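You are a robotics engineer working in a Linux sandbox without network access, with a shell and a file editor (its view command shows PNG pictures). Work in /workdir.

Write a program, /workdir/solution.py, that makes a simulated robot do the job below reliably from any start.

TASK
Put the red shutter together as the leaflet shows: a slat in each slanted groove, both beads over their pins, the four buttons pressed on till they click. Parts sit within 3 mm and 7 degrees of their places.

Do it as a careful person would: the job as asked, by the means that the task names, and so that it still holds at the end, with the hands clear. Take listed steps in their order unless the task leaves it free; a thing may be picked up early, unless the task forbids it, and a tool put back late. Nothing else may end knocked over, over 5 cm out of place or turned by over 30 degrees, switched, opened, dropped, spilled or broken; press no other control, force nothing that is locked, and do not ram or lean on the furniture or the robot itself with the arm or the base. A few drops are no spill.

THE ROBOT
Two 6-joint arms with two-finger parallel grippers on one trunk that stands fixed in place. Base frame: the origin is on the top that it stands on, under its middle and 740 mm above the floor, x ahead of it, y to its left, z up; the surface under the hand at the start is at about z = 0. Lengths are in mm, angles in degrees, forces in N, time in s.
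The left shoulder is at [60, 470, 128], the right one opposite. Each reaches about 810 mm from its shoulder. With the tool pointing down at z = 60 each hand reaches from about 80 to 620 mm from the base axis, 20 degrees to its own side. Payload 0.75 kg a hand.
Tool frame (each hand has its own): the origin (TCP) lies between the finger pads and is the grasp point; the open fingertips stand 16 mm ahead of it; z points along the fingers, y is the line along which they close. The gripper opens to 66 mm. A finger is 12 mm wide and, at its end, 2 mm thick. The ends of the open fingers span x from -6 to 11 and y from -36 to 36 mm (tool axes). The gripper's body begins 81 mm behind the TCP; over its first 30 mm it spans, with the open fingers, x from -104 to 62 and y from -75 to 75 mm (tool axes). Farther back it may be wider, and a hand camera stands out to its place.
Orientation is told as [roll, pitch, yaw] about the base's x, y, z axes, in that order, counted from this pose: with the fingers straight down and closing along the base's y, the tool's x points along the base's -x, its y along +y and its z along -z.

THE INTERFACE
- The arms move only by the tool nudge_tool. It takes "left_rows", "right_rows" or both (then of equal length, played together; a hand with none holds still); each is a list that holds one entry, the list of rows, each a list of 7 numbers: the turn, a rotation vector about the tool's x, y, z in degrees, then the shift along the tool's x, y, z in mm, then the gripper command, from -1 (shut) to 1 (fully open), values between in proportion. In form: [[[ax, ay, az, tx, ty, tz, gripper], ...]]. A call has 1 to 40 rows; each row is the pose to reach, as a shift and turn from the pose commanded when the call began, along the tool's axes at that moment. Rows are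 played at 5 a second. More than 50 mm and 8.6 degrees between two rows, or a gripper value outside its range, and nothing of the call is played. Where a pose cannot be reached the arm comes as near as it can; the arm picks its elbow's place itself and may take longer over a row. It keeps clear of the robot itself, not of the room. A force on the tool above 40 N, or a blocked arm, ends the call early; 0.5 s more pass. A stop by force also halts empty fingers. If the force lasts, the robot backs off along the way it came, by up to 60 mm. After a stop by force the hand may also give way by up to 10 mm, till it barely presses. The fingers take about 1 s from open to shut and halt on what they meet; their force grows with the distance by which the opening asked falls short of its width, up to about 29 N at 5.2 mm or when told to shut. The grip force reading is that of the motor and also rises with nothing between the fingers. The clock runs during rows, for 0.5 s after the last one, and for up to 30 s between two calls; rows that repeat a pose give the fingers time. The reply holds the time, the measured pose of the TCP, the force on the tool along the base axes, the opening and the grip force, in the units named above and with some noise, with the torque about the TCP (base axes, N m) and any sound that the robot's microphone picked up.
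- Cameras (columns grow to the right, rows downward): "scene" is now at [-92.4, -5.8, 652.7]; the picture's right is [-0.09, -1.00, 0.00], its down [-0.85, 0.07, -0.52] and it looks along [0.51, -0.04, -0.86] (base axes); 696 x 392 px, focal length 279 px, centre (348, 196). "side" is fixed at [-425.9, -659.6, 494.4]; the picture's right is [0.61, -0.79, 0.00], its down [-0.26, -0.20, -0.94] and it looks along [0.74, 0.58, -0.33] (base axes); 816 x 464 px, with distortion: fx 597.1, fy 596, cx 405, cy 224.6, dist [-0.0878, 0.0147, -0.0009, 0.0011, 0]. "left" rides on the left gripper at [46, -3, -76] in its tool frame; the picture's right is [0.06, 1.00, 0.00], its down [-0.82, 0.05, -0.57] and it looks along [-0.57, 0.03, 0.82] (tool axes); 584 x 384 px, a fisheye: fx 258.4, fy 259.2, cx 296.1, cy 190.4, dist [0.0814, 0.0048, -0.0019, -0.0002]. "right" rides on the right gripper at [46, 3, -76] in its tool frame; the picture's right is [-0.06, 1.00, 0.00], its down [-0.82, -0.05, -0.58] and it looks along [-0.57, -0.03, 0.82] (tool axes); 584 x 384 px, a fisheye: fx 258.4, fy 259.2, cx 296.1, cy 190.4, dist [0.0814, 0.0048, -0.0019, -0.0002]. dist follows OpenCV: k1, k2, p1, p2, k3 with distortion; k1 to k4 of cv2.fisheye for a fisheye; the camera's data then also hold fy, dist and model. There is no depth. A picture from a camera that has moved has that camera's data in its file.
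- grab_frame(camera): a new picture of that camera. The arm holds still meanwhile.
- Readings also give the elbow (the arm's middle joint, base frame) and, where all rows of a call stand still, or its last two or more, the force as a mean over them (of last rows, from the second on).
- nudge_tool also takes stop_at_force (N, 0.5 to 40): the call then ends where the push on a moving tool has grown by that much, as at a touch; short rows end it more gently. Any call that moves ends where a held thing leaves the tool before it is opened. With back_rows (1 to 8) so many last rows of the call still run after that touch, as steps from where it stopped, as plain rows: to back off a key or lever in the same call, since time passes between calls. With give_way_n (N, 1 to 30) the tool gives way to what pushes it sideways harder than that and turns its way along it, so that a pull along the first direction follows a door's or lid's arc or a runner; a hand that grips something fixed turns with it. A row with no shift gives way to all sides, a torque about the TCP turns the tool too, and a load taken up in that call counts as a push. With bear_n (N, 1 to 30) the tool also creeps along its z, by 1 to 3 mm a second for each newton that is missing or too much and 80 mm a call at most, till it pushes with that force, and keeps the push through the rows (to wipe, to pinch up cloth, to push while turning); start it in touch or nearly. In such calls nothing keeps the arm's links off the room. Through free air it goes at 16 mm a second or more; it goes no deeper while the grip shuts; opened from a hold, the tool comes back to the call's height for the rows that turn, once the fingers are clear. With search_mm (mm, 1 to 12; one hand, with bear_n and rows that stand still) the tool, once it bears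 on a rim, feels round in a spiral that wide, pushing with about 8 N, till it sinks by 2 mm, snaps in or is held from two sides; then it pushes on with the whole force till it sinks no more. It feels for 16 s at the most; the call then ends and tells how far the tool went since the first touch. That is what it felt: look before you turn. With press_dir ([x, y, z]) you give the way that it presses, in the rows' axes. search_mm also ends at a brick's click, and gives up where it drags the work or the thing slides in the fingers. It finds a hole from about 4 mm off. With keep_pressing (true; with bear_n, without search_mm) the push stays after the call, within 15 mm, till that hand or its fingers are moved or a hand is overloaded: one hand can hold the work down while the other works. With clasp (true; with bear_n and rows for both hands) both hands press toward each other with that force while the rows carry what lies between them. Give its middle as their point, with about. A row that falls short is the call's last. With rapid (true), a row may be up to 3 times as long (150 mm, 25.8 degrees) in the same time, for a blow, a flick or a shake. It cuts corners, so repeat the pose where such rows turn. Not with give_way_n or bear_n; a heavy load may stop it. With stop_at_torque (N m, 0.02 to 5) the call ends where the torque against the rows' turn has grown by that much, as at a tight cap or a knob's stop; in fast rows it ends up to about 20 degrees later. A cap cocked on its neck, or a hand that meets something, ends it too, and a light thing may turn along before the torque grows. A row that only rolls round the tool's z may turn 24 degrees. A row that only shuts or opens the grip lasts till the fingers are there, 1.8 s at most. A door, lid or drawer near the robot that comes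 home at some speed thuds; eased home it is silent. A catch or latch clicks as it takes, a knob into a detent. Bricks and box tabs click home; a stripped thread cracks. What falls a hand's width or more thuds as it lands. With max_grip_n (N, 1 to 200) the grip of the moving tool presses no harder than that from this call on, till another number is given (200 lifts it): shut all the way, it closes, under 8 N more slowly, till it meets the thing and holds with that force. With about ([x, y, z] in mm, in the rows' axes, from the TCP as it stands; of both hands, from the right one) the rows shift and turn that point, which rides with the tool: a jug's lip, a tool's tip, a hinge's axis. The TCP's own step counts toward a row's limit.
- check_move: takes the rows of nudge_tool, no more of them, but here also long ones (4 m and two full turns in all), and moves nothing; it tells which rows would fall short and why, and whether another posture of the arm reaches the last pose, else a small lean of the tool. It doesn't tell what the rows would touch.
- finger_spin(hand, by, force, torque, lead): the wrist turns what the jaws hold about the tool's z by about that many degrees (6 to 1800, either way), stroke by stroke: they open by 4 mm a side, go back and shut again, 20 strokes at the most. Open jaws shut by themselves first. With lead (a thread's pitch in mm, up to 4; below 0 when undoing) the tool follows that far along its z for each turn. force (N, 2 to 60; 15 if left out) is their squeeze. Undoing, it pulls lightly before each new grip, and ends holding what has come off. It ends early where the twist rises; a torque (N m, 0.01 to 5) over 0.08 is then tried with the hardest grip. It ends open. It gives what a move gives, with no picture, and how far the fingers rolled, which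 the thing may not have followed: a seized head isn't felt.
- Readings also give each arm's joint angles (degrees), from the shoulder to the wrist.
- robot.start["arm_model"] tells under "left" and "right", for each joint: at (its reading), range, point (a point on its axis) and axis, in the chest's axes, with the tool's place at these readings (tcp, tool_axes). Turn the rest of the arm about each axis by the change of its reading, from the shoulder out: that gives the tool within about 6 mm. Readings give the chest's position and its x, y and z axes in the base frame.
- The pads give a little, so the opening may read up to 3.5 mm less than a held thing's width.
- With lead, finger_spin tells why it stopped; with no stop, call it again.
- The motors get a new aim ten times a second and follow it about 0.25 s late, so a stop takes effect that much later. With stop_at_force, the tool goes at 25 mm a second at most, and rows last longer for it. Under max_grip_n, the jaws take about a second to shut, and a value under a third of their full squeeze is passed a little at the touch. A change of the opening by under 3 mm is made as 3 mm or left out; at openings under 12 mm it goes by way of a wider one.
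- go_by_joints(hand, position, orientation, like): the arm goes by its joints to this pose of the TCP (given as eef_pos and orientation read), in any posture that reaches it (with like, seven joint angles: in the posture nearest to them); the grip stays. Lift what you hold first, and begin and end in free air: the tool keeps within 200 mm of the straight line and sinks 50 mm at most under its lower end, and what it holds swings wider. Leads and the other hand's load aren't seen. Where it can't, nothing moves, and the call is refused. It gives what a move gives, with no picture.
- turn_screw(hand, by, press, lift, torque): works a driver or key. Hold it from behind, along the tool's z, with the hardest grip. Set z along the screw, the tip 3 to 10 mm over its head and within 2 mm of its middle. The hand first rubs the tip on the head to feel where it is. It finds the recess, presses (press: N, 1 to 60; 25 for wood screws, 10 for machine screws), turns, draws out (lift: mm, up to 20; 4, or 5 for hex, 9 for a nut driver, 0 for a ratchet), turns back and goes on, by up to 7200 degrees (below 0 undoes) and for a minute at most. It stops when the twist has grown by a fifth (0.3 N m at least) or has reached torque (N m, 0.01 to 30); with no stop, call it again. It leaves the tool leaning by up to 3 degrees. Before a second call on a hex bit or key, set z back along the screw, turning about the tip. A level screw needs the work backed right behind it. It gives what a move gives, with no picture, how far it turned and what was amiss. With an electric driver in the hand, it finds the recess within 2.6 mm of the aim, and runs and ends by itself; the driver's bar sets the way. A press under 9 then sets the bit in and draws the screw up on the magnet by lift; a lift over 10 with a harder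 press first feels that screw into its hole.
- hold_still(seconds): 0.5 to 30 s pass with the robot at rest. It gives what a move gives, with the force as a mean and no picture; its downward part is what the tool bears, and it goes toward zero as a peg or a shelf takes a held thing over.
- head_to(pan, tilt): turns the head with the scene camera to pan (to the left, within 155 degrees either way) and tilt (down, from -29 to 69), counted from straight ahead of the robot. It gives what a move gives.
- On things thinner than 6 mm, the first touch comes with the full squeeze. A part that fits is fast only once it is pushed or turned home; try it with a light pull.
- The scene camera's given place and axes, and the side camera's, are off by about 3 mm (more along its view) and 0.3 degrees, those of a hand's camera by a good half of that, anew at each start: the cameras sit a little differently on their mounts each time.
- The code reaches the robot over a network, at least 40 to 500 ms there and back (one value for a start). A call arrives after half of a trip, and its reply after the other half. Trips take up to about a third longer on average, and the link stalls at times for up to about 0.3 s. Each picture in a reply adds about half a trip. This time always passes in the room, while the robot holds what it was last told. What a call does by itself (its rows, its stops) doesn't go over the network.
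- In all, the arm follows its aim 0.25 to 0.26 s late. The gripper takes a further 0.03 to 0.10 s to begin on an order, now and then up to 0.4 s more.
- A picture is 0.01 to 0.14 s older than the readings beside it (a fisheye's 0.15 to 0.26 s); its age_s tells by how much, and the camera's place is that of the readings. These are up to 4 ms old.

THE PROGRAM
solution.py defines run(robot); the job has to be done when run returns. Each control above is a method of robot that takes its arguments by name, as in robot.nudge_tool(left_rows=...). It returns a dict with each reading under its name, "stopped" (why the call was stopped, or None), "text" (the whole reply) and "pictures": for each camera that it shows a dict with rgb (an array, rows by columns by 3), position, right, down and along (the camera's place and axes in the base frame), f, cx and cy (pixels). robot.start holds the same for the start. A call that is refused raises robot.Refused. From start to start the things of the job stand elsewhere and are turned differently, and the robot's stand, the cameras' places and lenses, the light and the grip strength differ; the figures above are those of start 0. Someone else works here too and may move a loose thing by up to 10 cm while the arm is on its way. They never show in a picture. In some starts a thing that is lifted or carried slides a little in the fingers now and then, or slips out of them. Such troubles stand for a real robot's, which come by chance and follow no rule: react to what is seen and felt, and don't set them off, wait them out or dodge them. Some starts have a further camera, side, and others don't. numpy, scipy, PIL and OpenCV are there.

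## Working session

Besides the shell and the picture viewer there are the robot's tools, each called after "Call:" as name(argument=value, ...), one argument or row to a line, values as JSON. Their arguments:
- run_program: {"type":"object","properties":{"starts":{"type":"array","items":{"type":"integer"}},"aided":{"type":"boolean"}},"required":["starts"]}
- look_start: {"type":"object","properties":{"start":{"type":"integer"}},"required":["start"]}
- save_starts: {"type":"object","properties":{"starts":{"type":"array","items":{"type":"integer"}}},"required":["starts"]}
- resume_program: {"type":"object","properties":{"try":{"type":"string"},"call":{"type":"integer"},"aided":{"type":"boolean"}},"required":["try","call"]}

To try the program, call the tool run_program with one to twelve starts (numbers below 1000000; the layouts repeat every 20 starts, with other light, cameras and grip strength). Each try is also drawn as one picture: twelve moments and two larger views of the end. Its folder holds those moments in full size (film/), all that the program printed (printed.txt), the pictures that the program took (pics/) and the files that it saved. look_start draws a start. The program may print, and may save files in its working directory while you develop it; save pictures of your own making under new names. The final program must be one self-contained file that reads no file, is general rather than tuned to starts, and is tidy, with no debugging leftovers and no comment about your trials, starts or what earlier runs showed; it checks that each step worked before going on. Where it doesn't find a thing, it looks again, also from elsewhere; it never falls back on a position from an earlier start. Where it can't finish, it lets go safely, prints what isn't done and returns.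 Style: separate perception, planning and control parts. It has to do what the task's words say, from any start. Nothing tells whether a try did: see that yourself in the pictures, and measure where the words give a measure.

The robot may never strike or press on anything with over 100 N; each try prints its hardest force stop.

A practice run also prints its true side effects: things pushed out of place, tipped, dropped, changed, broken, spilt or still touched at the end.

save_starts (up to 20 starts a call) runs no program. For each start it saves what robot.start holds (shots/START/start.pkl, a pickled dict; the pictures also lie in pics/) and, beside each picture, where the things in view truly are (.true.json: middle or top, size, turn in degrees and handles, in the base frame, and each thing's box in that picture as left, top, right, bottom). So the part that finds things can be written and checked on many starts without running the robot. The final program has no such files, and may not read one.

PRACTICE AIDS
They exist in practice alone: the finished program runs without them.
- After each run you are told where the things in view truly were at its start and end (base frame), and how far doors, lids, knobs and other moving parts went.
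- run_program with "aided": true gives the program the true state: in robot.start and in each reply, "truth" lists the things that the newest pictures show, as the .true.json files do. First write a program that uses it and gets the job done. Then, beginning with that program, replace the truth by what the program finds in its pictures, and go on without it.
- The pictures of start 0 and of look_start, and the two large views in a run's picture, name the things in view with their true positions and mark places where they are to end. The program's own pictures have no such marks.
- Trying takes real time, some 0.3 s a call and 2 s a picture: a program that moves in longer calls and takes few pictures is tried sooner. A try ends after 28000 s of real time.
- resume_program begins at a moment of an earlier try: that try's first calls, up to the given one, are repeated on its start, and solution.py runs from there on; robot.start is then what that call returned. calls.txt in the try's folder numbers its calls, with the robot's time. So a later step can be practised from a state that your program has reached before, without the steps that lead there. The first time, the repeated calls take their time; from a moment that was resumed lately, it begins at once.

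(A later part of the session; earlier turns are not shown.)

```bash
cd /workdir && ls && wc -l src/*.py && cat mk.sh && cat ed.py
```

```text
bak
base_dev.py
bt.py
cl.py
dev.py
dry.py
e1.py
e2.py
e3.py
e4.py
ed.py
exp1.py
exp10.py
exp11.py
exp12.py
exp13.py
exp14.py
exp15.py
exp15a.py
exp16.py
exp17.py
exp18.py
exp19.py
exp2.py
exp3.py
exp4.py
exp5.py
exp6.py
exp7.py
exp8.py
exp9.py
geo.py
hooks.py
kin1.py
meas1.py
meas2.py
mk.sh
mkres.py
off.py
pics
plot.py
replay.py
res.py
runs
sheet.py
shots
smoke.py
solution.py
src
start0
t1.py
t10.py
t11.py
t12.py
t13.py
t14.py
t15.py
t16.py
t17.py
t18.py
t19.py
t2.py
t20.py
t21.py
t22.py
t23.py
t24.py
t25.py
t26.py
t27.py
t28.py
t29.py
t3.py
t30.py
t31.py
t32.py
t33.py
t34.py
t35.py
t36.py
t37.py
t38.py
t4.py
t40.py
t41.py
t42.py
t43.py
t44.py
t45.py
t46.py
t47.py
t48.py
t49.py
t5.py
t50.py
t51.py
t52.py
t53.py
t54.py
t55.py
t56.py
t57.py
t58.py
t59.py
t6.py
t60.py
t61.py
t7.py
t8.py
t9.py
truth.py
v
   18 src/00_head.py
  126 src/a_geometry.py
   41 src/b_parts.py
  203 src/c_vision.py
   50 src/d_shapes.py
   94 src/d_x_search.py
  210 src/d_y_bench.py
  148 src/e_kinematics.py
  137 src/f_planning.py
  188 src/f_z_plans.py
  168 src/g_arm.py
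  417 src/h_job.py
 1800 total
#!/bin/sh
# dev build: mk.sh [extra files...]
cd /workdir; cat src/*.py hooks.py "$@" > solution.py; echo "SETBACKS=${SB:-6}" >> solution.py; python3 -c "import ast;ast.parse(open('solution.py').read())"
def sub(f,a,b,n=1):
    s=open('/workdir/src/'+f).read(); assert a in s,(f,a); open('/workdir/src/'+f,'w').write(s.replace(a,b) if n==0 else s.replace(a,b,n))
```

```bash
cd /workdir && cat src/00_head.py src/a_geometry.py src/b_parts.py src/c_vision.py
```

```text
"""Puts the red shutter together: nine slats into their grooves, two beads over their pins, four buttons on till they click.

perception  fits the outlines of the frame and the parts to the pictures, and keeps track of what lies where (Bench)
planning    chooses arms, grips and clear paths, on a model of the arms that the pictures correct (Planner)
control     moves the soft arms (Arm) and goes through the steps, checking each and making up for mishaps (Job)

Lengths are in mm, angles in degrees, forces in N. A pose is a 4 x 4 matrix, in the base frame unless told otherwise.
"""

import copy
import functools
import itertools

import cv2
import numpy as np
from scipy.spatial.transform import Rotation
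from scipy.stats import qmc

# ============================== geometry ==============================

X, Y, Z = np.eye(3)
DOWN = np.diag([-1.0, 1.0, -1.0])       # tool axes with the fingers straight down


def pose(position=(0, 0, 0), turn=(0, 0, 0)):
    """4 x 4 transform from a shift and a rotation vector in degrees."""
    out = np.eye(4)
    out[:3, :3] = cv2.Rodrigues(np.radians(np.asarray(turn, float)))[0]
    out[:3, 3] = position
    return out


def turned(vector):
    return pose(turn=vector)


def from_axes(rotation, position):
    out = np.eye(4)
    u, _, v = np.linalg.svd(np.asarray(rotation, float))
    out[:3, :3], out[:3, 3] = u @ v, position
    return out


def tool_pose(position, angles=(0, 0, 0)):
    """Tool pose from a position and [roll, pitch, yaw] as the robot tells them."""
    return from_axes(Rotation.from_euler("xyz", angles, degrees=True).as_matrix() @ DOWN, position)


def inv(t):
    out = np.eye(4)
    out[:3, :3] = t[:3, :3].T
    out[:3, 3] = -t[:3, :3].T @ t[:3, 3]
    return out


def apply(t, points):
    return np.asarray(points, float) @ t[:3, :3].T + t[:3, 3]


def turn_of(t):
    return Rotation.from_matrix(t[:3, :3]).as_rotvec(degrees=True)


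def gap(a, b):
    """Shift and turn that lead from pose a to pose b, along the axes that both are given in."""
    return np.r_[b[:3, 3] - a[:3, 3], turn_of(b @ inv(a))]


def nudged(t, step):
    """Pose t after the shift and turn that gap() tells."""
    out = turned(step[3:]) @ t
    out[:3, 3] = t[:3, 3] + step[:3]
    return out


def steps_between(a, b, most_shift, most_turn):
    """Evenly spaced poses that lead from a to b, the last of them b."""
    way = gap(a, b)
    count = int(np.ceil(max(norm(way[:3]) / most_shift, norm(way[3:]) / most_turn, 1e-6)))
    return [nudged(a, way * i / count) for i in range(1, count + 1)]


def shifted(t, shift):
    return pose(shift) @ t


def lifted(place, by):
    return place @ pose((0, 0, by))


def unit(v):
    v = np.asarray(v, float)
    return v / np.maximum(np.linalg.norm(v, axis=-1, keepdims=True), 1e-9)


def norm(v):
    return float(np.linalg.norm(v))


def heading(t):
    return float(np.degrees(np.arctan2(t[1, 0], t[0, 0])))


def box_distance(local, half):
    over = np.abs(local) - half
    return np.linalg.norm(np.maximum(over, 0), axis=-1) + np.minimum(over.max(-1), 0)


class Box:
    """A block: the pose of its middle and its size."""

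    def __init__(self, place, size):
        self.place, self.half = place, np.asarray(size, float) / 2

    @staticmethod
    def between(low, high):
        low, high = np.minimum(low, high), np.maximum(low, high)
        return Box(pose((low + high) / 2), high - low)

    def moved(self, t):
        return Box(t @ self.place, 2 * self.half)

    def grown(self, by):
        return Box(self.place, 2 * (self.half + by))

    def distance(self, points):
        return box_distance(apply(inv(self.place), points), self.half)

    def surface(self, spacing):
        steps = [np.linspace(-1, 1, 1 + int(np.ceil(2 * h / spacing))) for h in self.half]
        grid = np.stack(np.meshgrid(*steps), -1).reshape(-1, 3)
        return apply(self.place, grid[np.abs(grid).max(1) == 1] * self.half)

    def hides(self, points, eye):
        """Whether the block lies between each point and the eye."""
        back = inv(self.place)
        start = apply(back, points)
        way = apply(back, eye) - start
        way = np.where(np.abs(way) < 1e-9, 1e-9, way)
        a, b = (-self.half - start) / way, (self.half - start) / way
        enter, leave = np.minimum(a, b).max(-1), np.maximum(a, b).min(-1)
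        return (enter < leave) & (leave > 0) & (enter < 1)



# ============================== the kit ==============================
# Frame axes: origin on the table under its middle, y along it and away from the heart, z up.
# A part's axes: origin in its middle, x along it, z up as it is to be taken.

FRAME_TOP, FRAME_FOOT = 51.0, 9.0
SLANT = 30.0
MOUTHS = -119.4 + 33.0 * np.arange(9)
SLAT = np.array([158.0, 7.0, 36.0])
BEAD = np.array([350.0, 27.0, 9.0])
BUTTON = np.array([18.0, 18.0, 16.0])
STILE, PIN_SPAN, PIN_TOP = 86.5, 130.0, 70.0
COMB_FLOOR, REST_TOP = 6.0, 12.0
GROOVE_DEPTH = 21.8                     # down the slant, from a groove's mouth to the middle of its slat

SIZES = {"slat": SLAT, "flat slat": SLAT[[0, 2, 1]], "bead": BEAD, "button": BUTTON}
FORMS = {"slat": ("slat", "flat slat"), "bead": ("bead",), "button": ("button",)}       # how a kind of part may lie
COUNTS = {"slat": 9, "bead": 2, "button": 4}

GROOVES = [pose((0, y, FRAME_TOP), (SLANT, 0, 0)) @ pose((0, 0, -GROOVE_DEPTH)) for y in MOUTHS]
BEAD_SEATS = [pose((s * STILE, 0, FRAME_TOP + BEAD[2] / 2), (0, 0, 90)) for s in (1, -1)]
BUTTON_SEATS = [pose((s * STILE, t * PIN_SPAN, FRAME_TOP + BEAD[2] + BUTTON[2] / 2)) for s in (1, -1) for t in (-1, 1)]

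SEATS = {"slat": GROOVES, "bead": BEAD_SEATS, "button": BUTTON_SEATS}

FRAME_BLOCKS = [Box.between((70 * s, -200, FRAME_FOOT), (100 * s, 200, FRAME_TOP)) for s in (1, -1)] + [
    Box.between((-70, -200, FRAME_FOOT), (70, -135.5, FRAME_TOP)),
    Box.between((-70, 180.4, FRAME_FOOT), (70, 200, FRAME_TOP))]
PINS = [Box(pose((*seat[:2, 3], (FRAME_TOP + PIN_TOP) / 2)), (6, 6, PIN_TOP - FRAME_TOP)) for seat in BUTTON_SEATS]
JIG = [block for s in (1, -1) for block in (Box.between((-113, 166 * s, 0), (113, 200 * s, 27)),
                                            Box.between((-32, 200 * s, 0), (32, 213 * s, 27)))]
STANDS = {"slat": [Box.between((-60, -22, -24), (60, 22, -18))]     # what a part waits on, in its own axes
          + [Box.between((43 * s, -22, -24), (60 * s, 22, -5)) for s in (1, -1)],
          "bead": [Box.between((-94, -28, -16.5), (94, 28, -4.5))]}
LEAFLET = Box(pose((193, 0, 135), (0, 29, 0)), (6, 414, 310))       # it stands somewhere along y


def kind_of(form):
    return form.split()[-1]


# ============================== perception ==============================

GAMMA = 1.5
BLOOM = 0.4                 # by about so many pixels blur makes a thing look larger or smaller all round
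VITAL = 0.55                # so much of a vital edge has to show
BRIGHTNESS = 150            # a darker picture is brightened to this


class View:
    """A picture with its camera's lens and the place that the robot gives for it."""

    def __init__(self, picture):
        self.rgb = cv2.GaussianBlur(np.asarray(picture["rgb"], np.float32) ** GAMMA, (0, 0), 0.6) ** (1 / GAMMA)
        self.size = np.array(self.rgb.shape[1::-1])
        self.rgb *= np.clip(BRIGHTNESS / (np.percentile(self.rgb.max(-1), 80) + 1), 1, 2.5)
        self.focal = np.array([picture["f"], picture.get("fy", picture["f"])], float)
        self.centre = np.array([picture["cx"], picture["cy"]], float) - 0.5
        self.fisheye = picture.get("model") == "fisheye"
        self.k = np.r_[picture.get("dist", []), np.zeros(4)][:4]
        axes = np.array([picture["right"], picture["down"], picture["along"]], float).T
        self.place = from_axes(axes, picture["position"])
        self.finger_line = 0.3 * self.size[1] * self.fisheye        # below this row, black is a finger that hides things

    def bend(self, t):
        t2, k = t * t, self.k
        return 1 + t2 * (k[0] + t2 * (k[1] + t2 * (k[2] + t2 * k[3])))

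    def pixels(self, points):
        """Where points, given in the camera's axes, show."""
        if self.fisheye:
            off = np.hypot(points[..., 0], points[..., 1]) + 1e-9
            angle = np.minimum(np.arctan2(off, points[..., 2]), 1.6)
            scale = angle * self.bend(angle) / off
        else:
            scale = 1 / np.maximum(points[..., 2], 1e-3)
        return points[..., :2] * scale[..., None] * self.focal + self.centre

    def rays(self, pixels):
        flat = (np.asarray(pixels, float) - self.centre) / self.focal
        off = np.linalg.norm(flat, axis=-1, keepdims=True) + 1e-9
        angle = off if self.fisheye else np.arctan(off)
        for _ in range(10 if self.fisheye else 0):
            angle = off / self.bend(angle)
        return np.concatenate([flat / off * np.sin(angle), np.cos(angle)], -1)

    def on_level(self, pixels, height, place):
        """The points at that height which show at these pixels, with the camera at place."""
        way = self.rays(pixels) @ place[:3, :3].T
        return place[:3, 3] + way * ((height - place[2, 3]) / np.minimum(way[..., 2:], -1e-3))

    def shows(self, pixels, margin=4):
        inside = ((pixels > margin) & (pixels < self.size - 1 - margin)).all(-1)
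        if self.fisheye:
            inside &= np.linalg.norm(pixels - self.centre, axis=-1) < 0.5 * self.size[0] - margin
        return inside

    def colours(self, pixels):
        flat = pixels.reshape(-1, pixels.shape[-2], 2).astype(np.float32)
        out = cv2.remap(self.rgb, flat, None, cv2.INTER_LINEAR, borderMode=cv2.BORDER_REPLICATE)
        return out.reshape(pixels.shape[:-1] + (3,))


def ramp(value, low, high):
    return np.clip((value - low) / (high - low), 0, 1)


def red(c):
    return ramp((c[..., 0] - 2 * c[..., 1] + c[..., 2]) / (c[..., 0] + 40), 0.08, 0.2) * ramp(c[..., 0], 35, 55) \
        * ramp(c[..., 0] - c[..., 2], 15, 35)


def green(c):
    return ramp((2 * c[..., 1] - c[..., 0] - c[..., 2]) / (c[..., 1] + 30), 0.07, 0.14) \
        * ramp(c[..., 1] - c[..., 0], 0, 8)


def pale(c):
    top = c.max(-1)
    return (1 - ramp((top - c.min(-1)) / (top + 10), 0.3, 0.42)) * ramp(top, 70, 100) * (1 - green(c))


def black(c):
    tint = np.maximum(1.6 * (c[..., 0] - c[..., 1]), 4 * (c[..., 1] - np.maximum(c[..., 0], c[..., 2])))
    return 1 - ramp(np.maximum(c.max(-1), tint + 15), 55, 75)


def edge(a, b, first, second, smooth=False, least=4):
    """Sample points along a straight edge, each with its direction and the normals of its two faces."""
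    a, b = np.asarray(a, float), np.asarray(b, float)
    trim = min(1.5 / norm(b - a), 0.3)
    return [(a + t * (b - a), unit(b - a), unit(first), unit(second), np.full(3, smooth))
            for t in np.linspace(trim, 1 - trim, max(least, int(norm(b - a) / 4)))]


def rim(middle, radius, count, first, second, smooth=False):
    """Sample points round a level circle between two faces, whose normals rise by these angles from outward."""
    outs = [np.array([np.cos(a), np.sin(a), 0]) for a in np.arange(count) * 2 * np.pi / count]
    normal = lambda out, rise: out * np.cos(np.radians(rise)) + Z * np.sin(np.radians(rise))
    return [(middle + radius * out, np.cross(Z, out), normal(out, first), normal(out, second), np.full(3, smooth)) for out in outs]


class Shape:
    """A solid's edges, its paint, and the blocks of it that may hide an edge.

    vital: groups of edges; if one of each group shows, the others may fade into a background of the same paint."""

    def __init__(self, edges, paint, solids=(), vital=()):
        self.points, self.along, self.first, self.second, smooth = np.concatenate(edges).transpose(1, 0, 2)
        self.edge = np.repeat(np.arange(len(edges)), [len(samples) for samples in edges])
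        self.smooth, self.paint, self.solids, self.vital = smooth[:, 0] > 0, paint, list(solids), vital

    def visible(self, view, seen, blockers):
        """Edge points in view, for the pose `seen` in the camera's axes: index, pixel, outward normal, crease."""
        eye = inv(seen)[:3, 3]
        sight = unit(eye - self.points)
        one, two = (sight * self.first).sum(1), (sight * self.second).sum(1)
        pixels = view.pixels(apply(seen, self.points))
        keep = np.where(self.smooth, one * two < 0, np.maximum(one, two) > 0.1) & view.shows(pixels)
        lifted = self.points + 0.3 * (self.first + self.second)
        for box in self.solids + [b.moved(inv(seen)) for b in blockers]:
            keep[keep] = ~box.hides(lifted[keep], eye)
        index = np.flatnonzero(keep)
        own = np.where(((one > 0.1) | (one > two))[index, None], self.first[index], self.second[index])
        other = self.first[index] + self.second[index] - own
        inward = own * (own * other).sum(1, keepdims=True) - other
        tangent = unit(view.pixels(apply(seen, self.points[index] + 0.2 * self.along[index])) - pixels[index])
        normal = tangent[:, ::-1] * [1, -1]
        side = view.pixels(apply(seen, self.points[index] + 0.2 * inward)) - pixels[index]
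        normal *= -np.sign((side * normal).sum(1, keepdims=True))
        return index, pixels[index], normal, np.minimum(one, two)[index] > 0


def find_edges(view, pixels, normals, crease, paint, reach):
    """Searches along each normal for where the paint ends: offset in pixels, found, hidden by a finger, faded."""
    steps = np.arange(-reach - 2.5, reach + 2.6, 0.5)
    strip = view.colours(pixels[:, None] + normals[:, None] * steps[:, None])
    inner = (strip[:, 0:-10] + strip[:, 1:-9] + strip[:, 2:-8]) / 3
    outer = (strip[:, 8:-2] + strip[:, 9:-1] + strip[:, 10:]) / 3
    change = inner - outer
    light = strip ** GAMMA
    slope = ((light[:, 4:-6] - light[:, 6:-4]) * unit(change)).sum(-1)
    offsets, by_fingers = steps[5:-5], pixels[:, 1] > view.finger_line
    score = np.minimum(np.linalg.norm(change, axis=-1), 90) * paint(inner) * (1 - black(outer) * by_fingers[:, None])
    score *= np.where(crease[:, None], change.sum(-1) > 0, 1)
    if reach > 6:
        score *= np.where(crease[:, None], 1, 1 - 0.6 * paint(outer))
    score *= 1 - 0.5 * (offsets / reach) ** 2
    peak = (slope[:, 1:-1] >= slope[:, :-2]) & (slope[:, 1:-1] > slope[:, 2:])
    best = (score[:, 1:-1] * peak).argmax(1) + 1
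    row = np.arange(len(best))
    before, at, after = slope[row, best - 1], slope[row, best], slope[row, best + 1]
    fine = 0.25 * (before - after) / np.minimum(before - 2 * at + after, -1e-6)
    found = (score[row, best] > 16) & peak[row, best - 1]
    middle = len(offsets) // 2
    hidden = np.maximum(black(inner[:, middle]), black(outer[:, middle])) * by_fingers > 0.5
    faded = paint(inner[:, middle]) * paint(outer[:, middle]) > 0.5
    return offsets[best] + np.clip(fine, -0.3, 0.3), found, hidden, faded


class Fit:
    """A pose in the camera's axes, with how well the picture bears it out.

    count: the edge points that match; share: their share; fair: their share of those that have not faded."""

    def __init__(self, seen, covariance, count=0, share=0.0, fair=0.0):
        self.seen, self.covariance, self.count, self.share, self.fair = seen, covariance, count, share, fair


def borne_out(shape, matched, tested):
    """The share of the tested points that match: edge by edge, and in all, where no edge counts for much more than another."""
    hits, tests = (np.bincount(shape.edge[points], minlength=shape.edge[-1] + 1) for points in (matched, tested))
    shares, votes = hits / np.maximum(tests, 1), np.minimum(tests, 6)
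    return shares, votes @ shares / max(votes.sum(), 1)


def fit_shape(view, shape, seen, spread, reaches=(8, 5, 3, 2), pivot=None, blockers=()):
    """Moves the shape from the pose `seen` till its edges lie on the picture's.

    spread holds the uncertainty of that pose: three shifts and three turns in the axes `pivot`."""
    pivot = np.eye(4) if pivot is None else pivot
    local, state, weight = inv(pivot) @ seen, np.zeros(7), 1 / np.r_[spread, BLOOM] ** 2
    placed = lambda s: pivot @ pose(s[:3], s[3:6]) @ local
    for reach in reaches:
        index, pixels, normals, crease = shape.visible(view, placed(state), blockers)
        if len(index) < 6:
            return Fit(seen, np.diag(spread) ** 2)
        offsets, found, hidden, faded = find_edges(view, pixels, normals, crease, shape.paint, reach)
        points, normals = shape.points[index[found]], normals[found]
        marks = pixels[found] + normals * offsets[found, None]
        misfit = lambda s: ((view.pixels(apply(placed(s), points)) - marks) * normals).sum(1) + s[6]
        for scale in (reach / 2, reach / 4, reach / 5):
            errors = misfit(state)
            slopes = np.stack([(misfit(state + 0.01 * d) - errors) / 0.01 for d in np.eye(7)], 1)
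            trust = 1 / (1 + (errors / scale) ** 2) ** 2 / (0.5 * reach) ** 2
            information = slopes.T @ (slopes * trust[:, None]) + np.diag(weight)
            state = state - np.linalg.solve(information, slopes.T @ (errors * trust) + weight * state)
    matched = index[found][np.abs(misfit(state)) < 0.8]
    shares, share = borne_out(shape, matched, index[found | ~hidden])
    fair = borne_out(shape, matched, index[found | ~hidden & ~faded])[1] if shape.vital else share
    fair *= all(shares[group].max() > VITAL for group in shape.vital)
    return Fit(placed(state), np.linalg.inv(information)[:6, :6], len(matched), share, fair)
```

```bash
cd /workdir && cat src/d_shapes.py src/d_x_search.py src/d_y_bench.py
```

```text
def frame_shape():
    top, foot, edges = FRAME_TOP, FRAME_FOOT, []
    outer, inner, deep, first, last = 99.65, 70.27, 80.18, -135.5, 180.4
    for s in (1, -1):
        edges += [((outer * s, -200, top), (outer * s, 200, top), Z, s * X),
                  ((outer * s, -165, foot), (outer * s, 165, foot), -Z, s * X),
                  ((-outer, 199.7 * s, top), (outer, 199.7 * s, top), Z, s * Y),
                  ((inner * s, first, foot), (inner * s, 160, foot), -Z, -s * X)]
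        corners = np.r_[first, np.c_[MOUTHS - 6.5, MOUTHS + 6.5].ravel(), last]
        edges += [((inner * s, a, top), (inner * s, b, top), Z, -s * X) for a, b in corners.reshape(-1, 2)]
        for y in MOUTHS:
            edges += [((inner * s, y - 6.5, top), (deep * s, y - 6.5, top), Z, Y + Z),
                      ((inner * s, y + 6.5, top), (deep * s, y + 6.5, top), Z, -Y),
                      ((deep * s, y - 6.5, top), (deep * s, y + 6.5, top), Z, -s * X)]
    edges += [((-inner, first, top), (inner, first, top), Z, Y), ((-inner, last, top), (inner, last, top), Z, -Y),
              ((-inner, first, foot), (inner, first, foot), -Z, Y)]
    return Shape([edge(*e) for e in edges], red, FRAME_BLOCKS)


def top_edges(size):
    half = np.asarray(size) / 2
    return [edge((Z + out - along) * half, (Z + out + along) * half, Z, out) for out, along in ((X, Y), (-X, Y), (Y, X), (-Y, X))]


def end_edges(size):
    """The upper and lower edge of each end, of which those count that bound it in a picture."""
    half = np.asarray(size) / 2
    return [edge((end + face - Y) * half, (end + face + Y) * half, face, end, True, 12) for end in (X, -X) for face in (Z, -Z)]


def foot_edges(size):
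    """The middle part of each lower long edge, of which those count that bound a side in a picture."""
    half = np.asarray(size) * [0.22, 0.5, 0.5]
    return [edge((side - Z - X) * half, (side - Z + X) * half, side, -Z, True) for side in (Y, -Y)]


FRAME_SHAPE = frame_shape()
SLAT_SHAPE = Shape(top_edges(SLAT) + foot_edges(SLAT), pale, vital=([0, 1], [2, 4], [3, 5]))
SEATED_SLAT_SHAPE = Shape(top_edges(SLAT), pale, vital=([0], [1], [2, 3]))
FLAT_SHAPE = Shape(top_edges(SIZES["flat slat"]), pale, vital=([0], [1], [2], [3]))
HELD_SLAT_SHAPE = Shape(top_edges(SLAT)[2:] + end_edges(SLAT), pale, vital=([0], [1], [4, 5]))
BEAD_EDGES = top_edges(BEAD - [0.5, 0.5, 0]) + [rim(X * s * PIN_SPAN + Z * 4.5, 3.6, 32, 90, 180) for s in (1, -1)]
BEAD_SHAPE = Shape(BEAD_EDGES, red)
SEATED_BEAD_SHAPE = Shape(BEAD_EDGES, red, [pin.moved(inv(BEAD_SEATS[0])) for pin in PINS[:2]])
CAP_SHAPE = Shape([rim(Z * 6.3, 8.0, 36, 80, 9)], pale)
BUTTON_SHAPE = Shape([rim(Z * 6.3, 8.0, 48, 80, 12, True) + rim(Z * 2.5, 8.8, 48, 12, 0, True), rim(-Z * 8, 8.5, 48, 0, -90, True)], pale)
SHAPES = {"slat": [SLAT_SHAPE], "flat slat": [FLAT_SHAPE], "bead": [BEAD_SHAPE], "button": [BUTTON_SHAPE, CAP_SHAPE]}
SEATED_SHAPES = {"slat": [SEATED_SLAT_SHAPE], "bead": [SEATED_BEAD_SHAPE], "button": SHAPES["button"]}
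HELD_SHAPES = {"slat": HELD_SLAT_SHAPE, "bead": BEAD_SHAPE, "button": BUTTON_SHAPE}

class Plan:
    """A picture redrawn as seen from straight above, for one height: a square of the table."""

    def __init__(self, view, middle, side, height, step, ignored=()):
        self.middle, self.step, self.height = np.asarray(middle, float)[:2], step, height
        self.count = int(side / step) // 2 * 2 + 1
        spread = (np.arange(self.count) - self.count // 2) * step
        x, y = np.meshgrid(self.middle[0] + spread, self.middle[1] + spread)
        self.points = np.stack([x, y, np.full_like(x, height)], -1)
        local = apply(inv(view.place), self.points)
        pixels = view.pixels(local)
        self.rgb = view.colours(pixels)
        self.known = (view.shows(pixels, 1) & (local[..., 2] > 0)) * (1 - black(self.rgb))
        floor = view.place[:3, 3] + (self.points - view.place[:3, 3]) * view.place[2, 3] / (view.place[2, 3] - height)
        for block in ignored:
            self.known[block.hides(floor, view.place[:3, 3])] = 0

    def turned(self, image, yaw):
        turn = cv2.getRotationMatrix2D((self.count // 2,) * 2, float(yaw), 1)
        return cv2.warpAffine(np.float32(image), turn, (self.count, self.count))

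    def place(self, row, column, yaw):
        offset = (np.array([column, row]) - self.count // 2) * self.step
        return pose((*self.middle, self.height), (0, 0, yaw)) @ pose((*offset, 0))

    def mean(self, image, length, width, ahead=0.0, aside=0.0):
        """At each place, the mean over a strip that lies ahead of it and aside."""
        size = tuple(int(max(1, round(s / self.step)) // 2 * 2 + 1) for s in (length, width))
        shift = (-int(round(aside / self.step)), -int(round(ahead / self.step)))
        return np.roll(cv2.blur(image, size, borderType=cv2.BORDER_CONSTANT), shift, (0, 1))

    def bars(self, value, length, width, margin, least, yaws=range(-90, 90, 3)):
        """Bars of this size within which the value is higher than all round: their poses, best first."""
        found = []
        for yaw in yaws:
            known, image = self.turned(self.known, yaw), self.turned(value * self.known, yaw)
            strip = lambda *s: (self.mean(image, *s) + 1e-4) / (self.mean(known, *s) + 1e-2)
            thirds = [strip(length / 3, 0.6 * width, a * length / 3) for a in (-1, 0, 1)]
            inside = (np.minimum.reduce(thirds) + sum(thirds) / 3) / 2
            sides = np.maximum(*[strip(length, 4, 0, s * (width / 2 + margin)) for s in (1, -1)])
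            ends = sum(strip(12, 0.6 * width, s * (length / 2 + 8)) for s in (1, -1)) / 2
            score = inside - 0.75 * sides - 0.25 * ends
            peaks = (score > least) & (score >= cv2.dilate(score, np.ones((7, 15))))
            found += [(score[r, c], self.place(r, c, yaw)) for r, c in np.argwhere(peaks)]
        kept = []
        for score, place in sorted(found, key=lambda item: -item[0]):
            apart = [np.abs(apply(inv(other), place[:3, 3])) for _, other in kept]
            if all(a[0] > 0.8 * length or a[1] > width / 2 + 12 for a in apart):
                kept.append((score, place))
        return kept

    def dots(self, value, least):
        """Round spots of a button's size within which the value is higher than all round, best first."""
        reach = int(22 / self.step)
        radius = np.hypot(*np.mgrid[-reach:reach + 1, -reach:reach + 1]) * self.step
        over = lambda image, mask: cv2.filter2D(np.float32(image), -1, np.float32(mask / mask.sum()))
        ring = (radius > 16) & (radius < 21)
        score = over(value * self.known, radius < 9) - over(value * self.known, ring) / (over(self.known, ring) + 1e-3)
        plain = over(np.maximum(green(self.rgb), red(self.rgb)) * self.known, ring) > 0.55 * over(self.known, ring) + 0.1
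        peaks = (score > least) & (score >= cv2.dilate(score, np.uint8(radius < 15))) & plain
        return sorted(((score[r, c], self.place(r, c, 0)) for r, c in np.argwhere(peaks)), key=lambda item: -item[0])


def whiteness(rgb):
    return np.log(np.clip(rgb.min(-1), 60, None) / 60) * (1 - red(rgb))


def spot_frame(view):
    """The frame's rough pose: the best place for a red ring with a broad end."""
    plan, best = Plan(view, (330, 0), 1000, FRAME_TOP, 4), (0, None)
    for yaw in range(-21, 22, 3):
        paint = plan.turned(red(plan.rgb), yaw)
        ring = [plan.mean(paint, 24, 390, s * 85, 0) for s in (1, -1)]
        ring += [plan.mean(paint, 140, 56, 0, -168), plan.mean(paint, 140, 14, 0, 190)]
        around = [plan.mean(paint, 12, 390, 110, 0), plan.mean(paint, 70, 280, -30, 22)]
        around += [plan.mean(paint, 190, 16, 0, s * 212) for s in (1, -1)]
        score = (sum(ring) - sum(around)) / 4
        row, column = np.unravel_index(score.argmax(), score.shape)
        if score[row, column] > best[0]:
            best = (score[row, column], shifted(plan.place(row, column, yaw), -Z * FRAME_TOP))
    return best


def spot_leaflet(view, frame):
    """The leaflet, which stands behind the frame: a block round the best place for a pale sheet."""
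    shifts, half = np.arange(-500, 501, 5.0), int(LEAFLET.half[1] / 5)
    y, z = np.meshgrid(shifts, np.linspace(-70, 145, 30))
    pixels = view.pixels(apply(inv(view.place) @ frame @ LEAFLET.place, np.stack([0 * y, y, z], -1)))
    shown = view.shows(pixels)
    profile = (pale(view.colours(pixels)) * shown).sum(0) / (shown.sum(0) + 1)
    window = np.r_[-np.ones(8), np.ones(8), np.full(2 * half - 15, 0.3), np.ones(8), -np.ones(8)]
    shift = shifts[np.convolve(profile, window, "same").argmax()]
    return Box(frame @ shifted(LEAFLET.place, Y * shift), 2 * LEAFLET.half + Y * 20)

CONVINCING, LIKELY = 0.8, 0.7           # shares of a shape's edges that a picture bears out

# How far a part may be from a guess, in shifts and turns; the likeliest case comes first.
LYING = {"slat": ([12, 5, 0.4, 0.5, 0.2, 2], [8, 5, 4, 6, 3, 2]),
         "flat slat": ([8, 6, 0.3, 0.3, 0.2, 3], [8, 8, 8, 12, 6, 3]),
         "bead": ([5, 5, 0.4, 0.5, 0.2, 2], [6, 6, 5, 8, 2, 2]),
         "button": ([6, 6, 0.1, 0.1, 0.1, 0.1],)}
CARRIED = ([3, 1.5, 3, 0.2, 0.5, 0.5], [4, 1.5, 5, 0.2, 4, 0.5])
HELD = {"slat": ([2.5, 1.5, 0.3, 0.2, 0.5, 0.5], [2.5, 1.5, 0.5, 0.2, 2.5, 0.5], CARRIED[1]),
        "bead": ([3, 1.5, 3, 0.2, 2.5, 0.5],),
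        "button": ([2, 1, 0.2, 0.1, 0.5, 0.1],)}
OFFERED = ([2, 2, 2, 0.5, 0.5, 0.5], [4, 4, 4, 1, 3, 3], [10, 3, 8, 1, 5, 2])
SEATED = {"slat": ([1, 1, 4, 1, 1, 0.3], [1.5, 1, 12, 2, 4, 0.3]),
          "bead": ([1, 1, 4, 1, 1, 0.3],),
          "button": ([1, 1, 4, 1, 1, 0.3],)}

TOPS = {"slat": [COMB_FLOOR + SLAT[2]], "flat slat": [7, 28, 50], "bead": [REST_TOP + BEAD[2]], "button": [BUTTON[2]]}


def is_likely(fit):
    return fit.fair > LIKELY and fit.count >= 15


def fit_in(view, shape, place, spread, reaches, blockers=(), pivot=None, tries=0):
    """Fits a shape from a guess in the base frame, and from other starts round it till one is convincing.

    The spread counts along the axes of the pivot, or else of the guess."""
    back = inv(view.place)
    pivot, blockers = back @ (place if pivot is None else pivot), [block.moved(back) for block in blockers]
    best = fit_shape(view, shape, back @ place, spread, reaches, pivot, blockers)
    along = np.outer([1, -1, 2, -2, 3, -3, 4, -4], np.eye(6)[0])
    around = (2 * qmc.Halton(6, scramble=False).random(tries + 1)[1:] - 1) * np.linspace(1.5, 4, tries)[:, None]
    for step in np.vstack([along, around]) * spread if tries else []:
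        if is_likely(best) and best.share >= CONVINCING:
            break
        fit = fit_shape(view, shape, pivot @ pose(step[:3], step[3:]) @ inv(pivot) @ back @ place, spread, reaches, pivot, blockers)
        best = max(best, fit, key=lambda fit: (is_likely(fit), fit.share * min(fit.count, 30)))
    best.place = view.place @ best.seen
    return best


def best_along(view, shape, fit, step, spread, blockers=(), pivot=None):
    """For a shape that looks much the same a step or two along: the fit that matches most."""
    fits = [fit_in(view, shape, fit.place @ pose(step * count), spread, (6, 4, 3, 2), blockers, pivot) for count in (0, -1, 1, -2, 2)]
    return max(fits, key=lambda fit: fit.count)


def fit_part(view, shapes, guesses, spreads, blockers=(), pivot=None):
    """The best likely fit of one of a part's shapes, or None. A later guess or spread has to give a clearly better one."""
    best = None
    for spread, place in itertools.product(spreads, guesses):
        least = best.fair + 0.1 if best else LIKELY
        fits = [fit_in(view, shape, place, spread, (14, 10, 7, 5, 3, 2), blockers, pivot, 24) for shape in shapes if least < 1]
        best = max((fit for fit in fits if is_likely(fit) and fit.fair > least), key=lambda fit: fit.share, default=best)
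    return best


class Part:
    """A part: its form, where it was last seen, the seat that it is meant for, and whether it is in."""

    def __init__(self, form, place):
        self.form, self.kind, self.place, self.seat, self.seated = form, kind_of(form), place, None, False

    def block(self):
        return Box(self.place, SIZES[self.form])


class Bench:
    """What is known of the things on the table, and how pictures keep that up to date."""

    def __init__(self, view, arms):
        self.arms, self.parts, self.stands = arms, [], []
        self.feet, self.post = robot_feet([arm.chain for arm in arms]), rod(Z * 90, view.place[:3, 3], 50)
        self.frame = self.leaflet = self.calibration = None

    def find_frame(self, view):
        score, rough = spot_frame(view)
        if score < 0.5:
            return False
        fit = fit_in(view, FRAME_SHAPE, rough, [6, 6, 3, 0.4, 0.4, 2], (5, 3, 2))
        if fit.share < 0.5:
            return False
        self.frame = pose((*fit.place[:2, 3], 0), (0, 0, heading(fit.place)))
        self.leaflet = spot_leaflet(view, self.frame)
        self.calibration = Calibration(self.arms, self.frame)
        return True

    def resting(self, without=()):
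        return [p for p in self.parts if p not in without and all(p is not arm.part for arm in self.arms)]

    def loose(self, kind):
        return [p for p in self.resting() if p.kind == kind and not p.seated]

    def free_seats(self, kind):
        return [seat for seat in SEATS[kind] if not any(p.seated and p.seat is seat for p in self.parts)]

    def forget(self, part, near):
        """Gives up what is known of a part, and of loose ones like it that may have been moved with it."""
        close = [p for p in self.loose(part.kind) if norm(p.place[:2, 3] - near[:2]) < 150]
        self.parts = [p for p in self.parts if p is not part and p not in close]

    def lacking(self, kind):
        return COUNTS[kind] - sum(part.kind == kind for part in self.parts)

    def frame_blocks(self, grown=0.0):
        return [block.moved(self.frame).grown(grown) for block in FRAME_BLOCKS]

    def obstacles(self, without=()):
        fixed = self.feet + [self.post, self.leaflet] + [block.moved(self.frame) for block in PINS + JIG + FRAME_BLOCKS]
        return fixed + self.stands + [p.block() for p in self.resting(without)]

    def blockers(self, arm, view, without=None):
        """What may hide an edge from this hand's camera."""
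        out = [p.block().grown(0.8) for p in self.resting([without])]
        if arm.part and arm.part is not without:
            out.append(Box(view.tool @ arm.held, SIZES[arm.part.form]).grown(2))
        return out

    def see_frame(self, arm, view):
        """The frame's pose as this picture has it, or else as it is known; the calibration learns from it."""
        if not self.free_seats("bead"):
            return self.frame
        blockers = self.blockers(arm, view)
        if self.calibration.count(arm) < 4:
            fit = fit_in(view, FRAME_SHAPE, self.frame, [5, 5, 5, 3, 3, 3], (30, 22, 15, 10, 6, 4, 3, 2), blockers, view.place, 20)
            fit = best_along(view, FRAME_SHAPE, fit, Y * (MOUTHS[1] - MOUTHS[0]), [5, 5, 5, 3, 3, 3], blockers, view.place)
        else:
            fit = fit_in(view, FRAME_SHAPE, self.frame, [1.5, 1.5, 1.5, 0.4, 0.4, 0.4], (8, 5, 3, 2), blockers, view.place, 12)
        if fit.share < LIKELY or fit.count < 60:
            return self.frame
        self.calibration.learn_frame(arm, view.joints, fit)
        arm.locate(view)
        self.frame = self.calibration.frame()
        return view.place @ fit.seen

    def see_loose(self, arm, view, part):
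        """Finds a part near where it was last seen: lying as such parts mostly do, or else as it seemed to lie."""
        half = SIZES[part.form][2] / 2
        usual = pose((*apply(part.place, Z * half)[:2], TOPS[part.form][0] - half), (0, 0, heading(part.place)))
        guesses = [usual, part.place] if norm(gap(usual, part.place)) > 1 else [part.place]
        fit = fit_part(view, SHAPES[part.form], guesses, LYING[part.form], self.blockers(arm, view, part) + self.frame_blocks())
        if fit:
            part.place = fit.place
        return bool(fit)

    def see_held(self, arm, view, spreads=None):
        """Finds how the part sits in the fingers."""
        kind = arm.part.kind
        fit = fit_part(view, [HELD_SHAPES[kind]], [view.tool @ arm.held], spreads or HELD[kind], pivot=view.tool)
        if fit:
            if kind == "bead":
                fit = best_along(view, BEAD_SHAPE, fit, X * 3, HELD[kind][0], pivot=view.tool)
            if kind == "slat":
                self.calibration.learn_grip(arm, fit.seen)
            arm.held = arm.chain.mount @ fit.seen
        return bool(fit)

    @staticmethod
    def see_offered(view, place):
        """The pose of a slat that the other hand holds out at about this place."""
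        view.finger_line = np.inf
        fit = fit_part(view, [HELD_SLAT_SHAPE], [place], OFFERED)
        return fit.place if fit else place

    def see_seated(self, arm, view, part):
        """How high the part stands in the seat that it should be in, or None."""
        target = self.see_frame(arm, view) @ part.seat
        blockers = self.blockers(arm, view, part) + self.frame_blocks(-1)[2:]
        fit = fit_part(view, SEATED_SHAPES[part.kind], [target], SEATED[part.kind], blockers)
        return fit and max(apply(inv(target) @ fit.place, X * end * SIZES[part.kind] / 2)[2] for end in (1, -1))

    def spot(self, view, form, middle, side, step):
        """Rough poses, best first, of what looks like a loose part of this form in a square of the table."""
        (length, width, height), ignored, found = SIZES[form], [self.leaflet] + self.feet, []
        if form == "flat slat":
            ignored += [p.block().grown(2) for p in self.resting()]
        else:
            ignored.append(Box.between((-104, -204, 0), (104, 204, PIN_TOP)).moved(self.frame))
        for top in TOPS[form]:
            if form == "button":
                plan = Plan(view, middle, side, top - 6, step, ignored + [p.block().grown(5) for p in self.loose("slat")])
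                found += [(score, lifted(place, 6)) for score, place in plan.dots(whiteness(plan.rgb), 0.15)]
            else:
                plan = Plan(view, middle, side, top, step, ignored)
                found += plan.bars(red(plan.rgb), length, width, 11, 0.6) if form == "bead" else \
                    plan.bars(whiteness(plan.rgb), length, width, 5, 0.22)
        return [Part(form, lifted(place, -height / 2)) for _, place in sorted(found, key=lambda item: -item[0])]

    def is_new(self, part):
        middle = part.place[:3, 3]
        return self.leaflet.distance(middle) > 30 and all(
            p.block().distance(middle) > (8 if p.form == part.form else 1) for p in self.resting())

    def hints(self, view, form):
        """What the scene camera takes for loose parts of this form."""
        fit = fit_in(view, FRAME_SHAPE, self.frame, [4, 4, 4, 0.4, 0.4, 0.4], (5, 3, 2),
                     [p.block() for p in self.resting() if p.seated], view.place)
        if fit.share > 0.5:
            view.place = self.frame @ inv(fit.seen)
        found = self.spot(view, form, (250, 0), 1200, 3 if form == "bead" else 2)
        return [part for part in found if -150 < part.place[0, 3] < 700 and abs(part.place[1, 3]) < 590]

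    def find(self, arm, view, form, near):
        """Adds the parts of this form that a hand's picture shows near a place, with what they stand on."""
        for part in self.spot(view, form, near, 640 if form == "bead" else 460, 1.5)[:10]:
            if self.lacking(part.kind) and self.is_new(part) and self.see_loose(arm, view, part) and self.is_new(part):
                self.parts.append(part)
                if form in STANDS and abs(part.place[2, 3] + SIZES[form][2] / 2 - TOPS[form][0]) < 3:
                    self.stands += [block.moved(part.place) for block in STANDS[form]]
```

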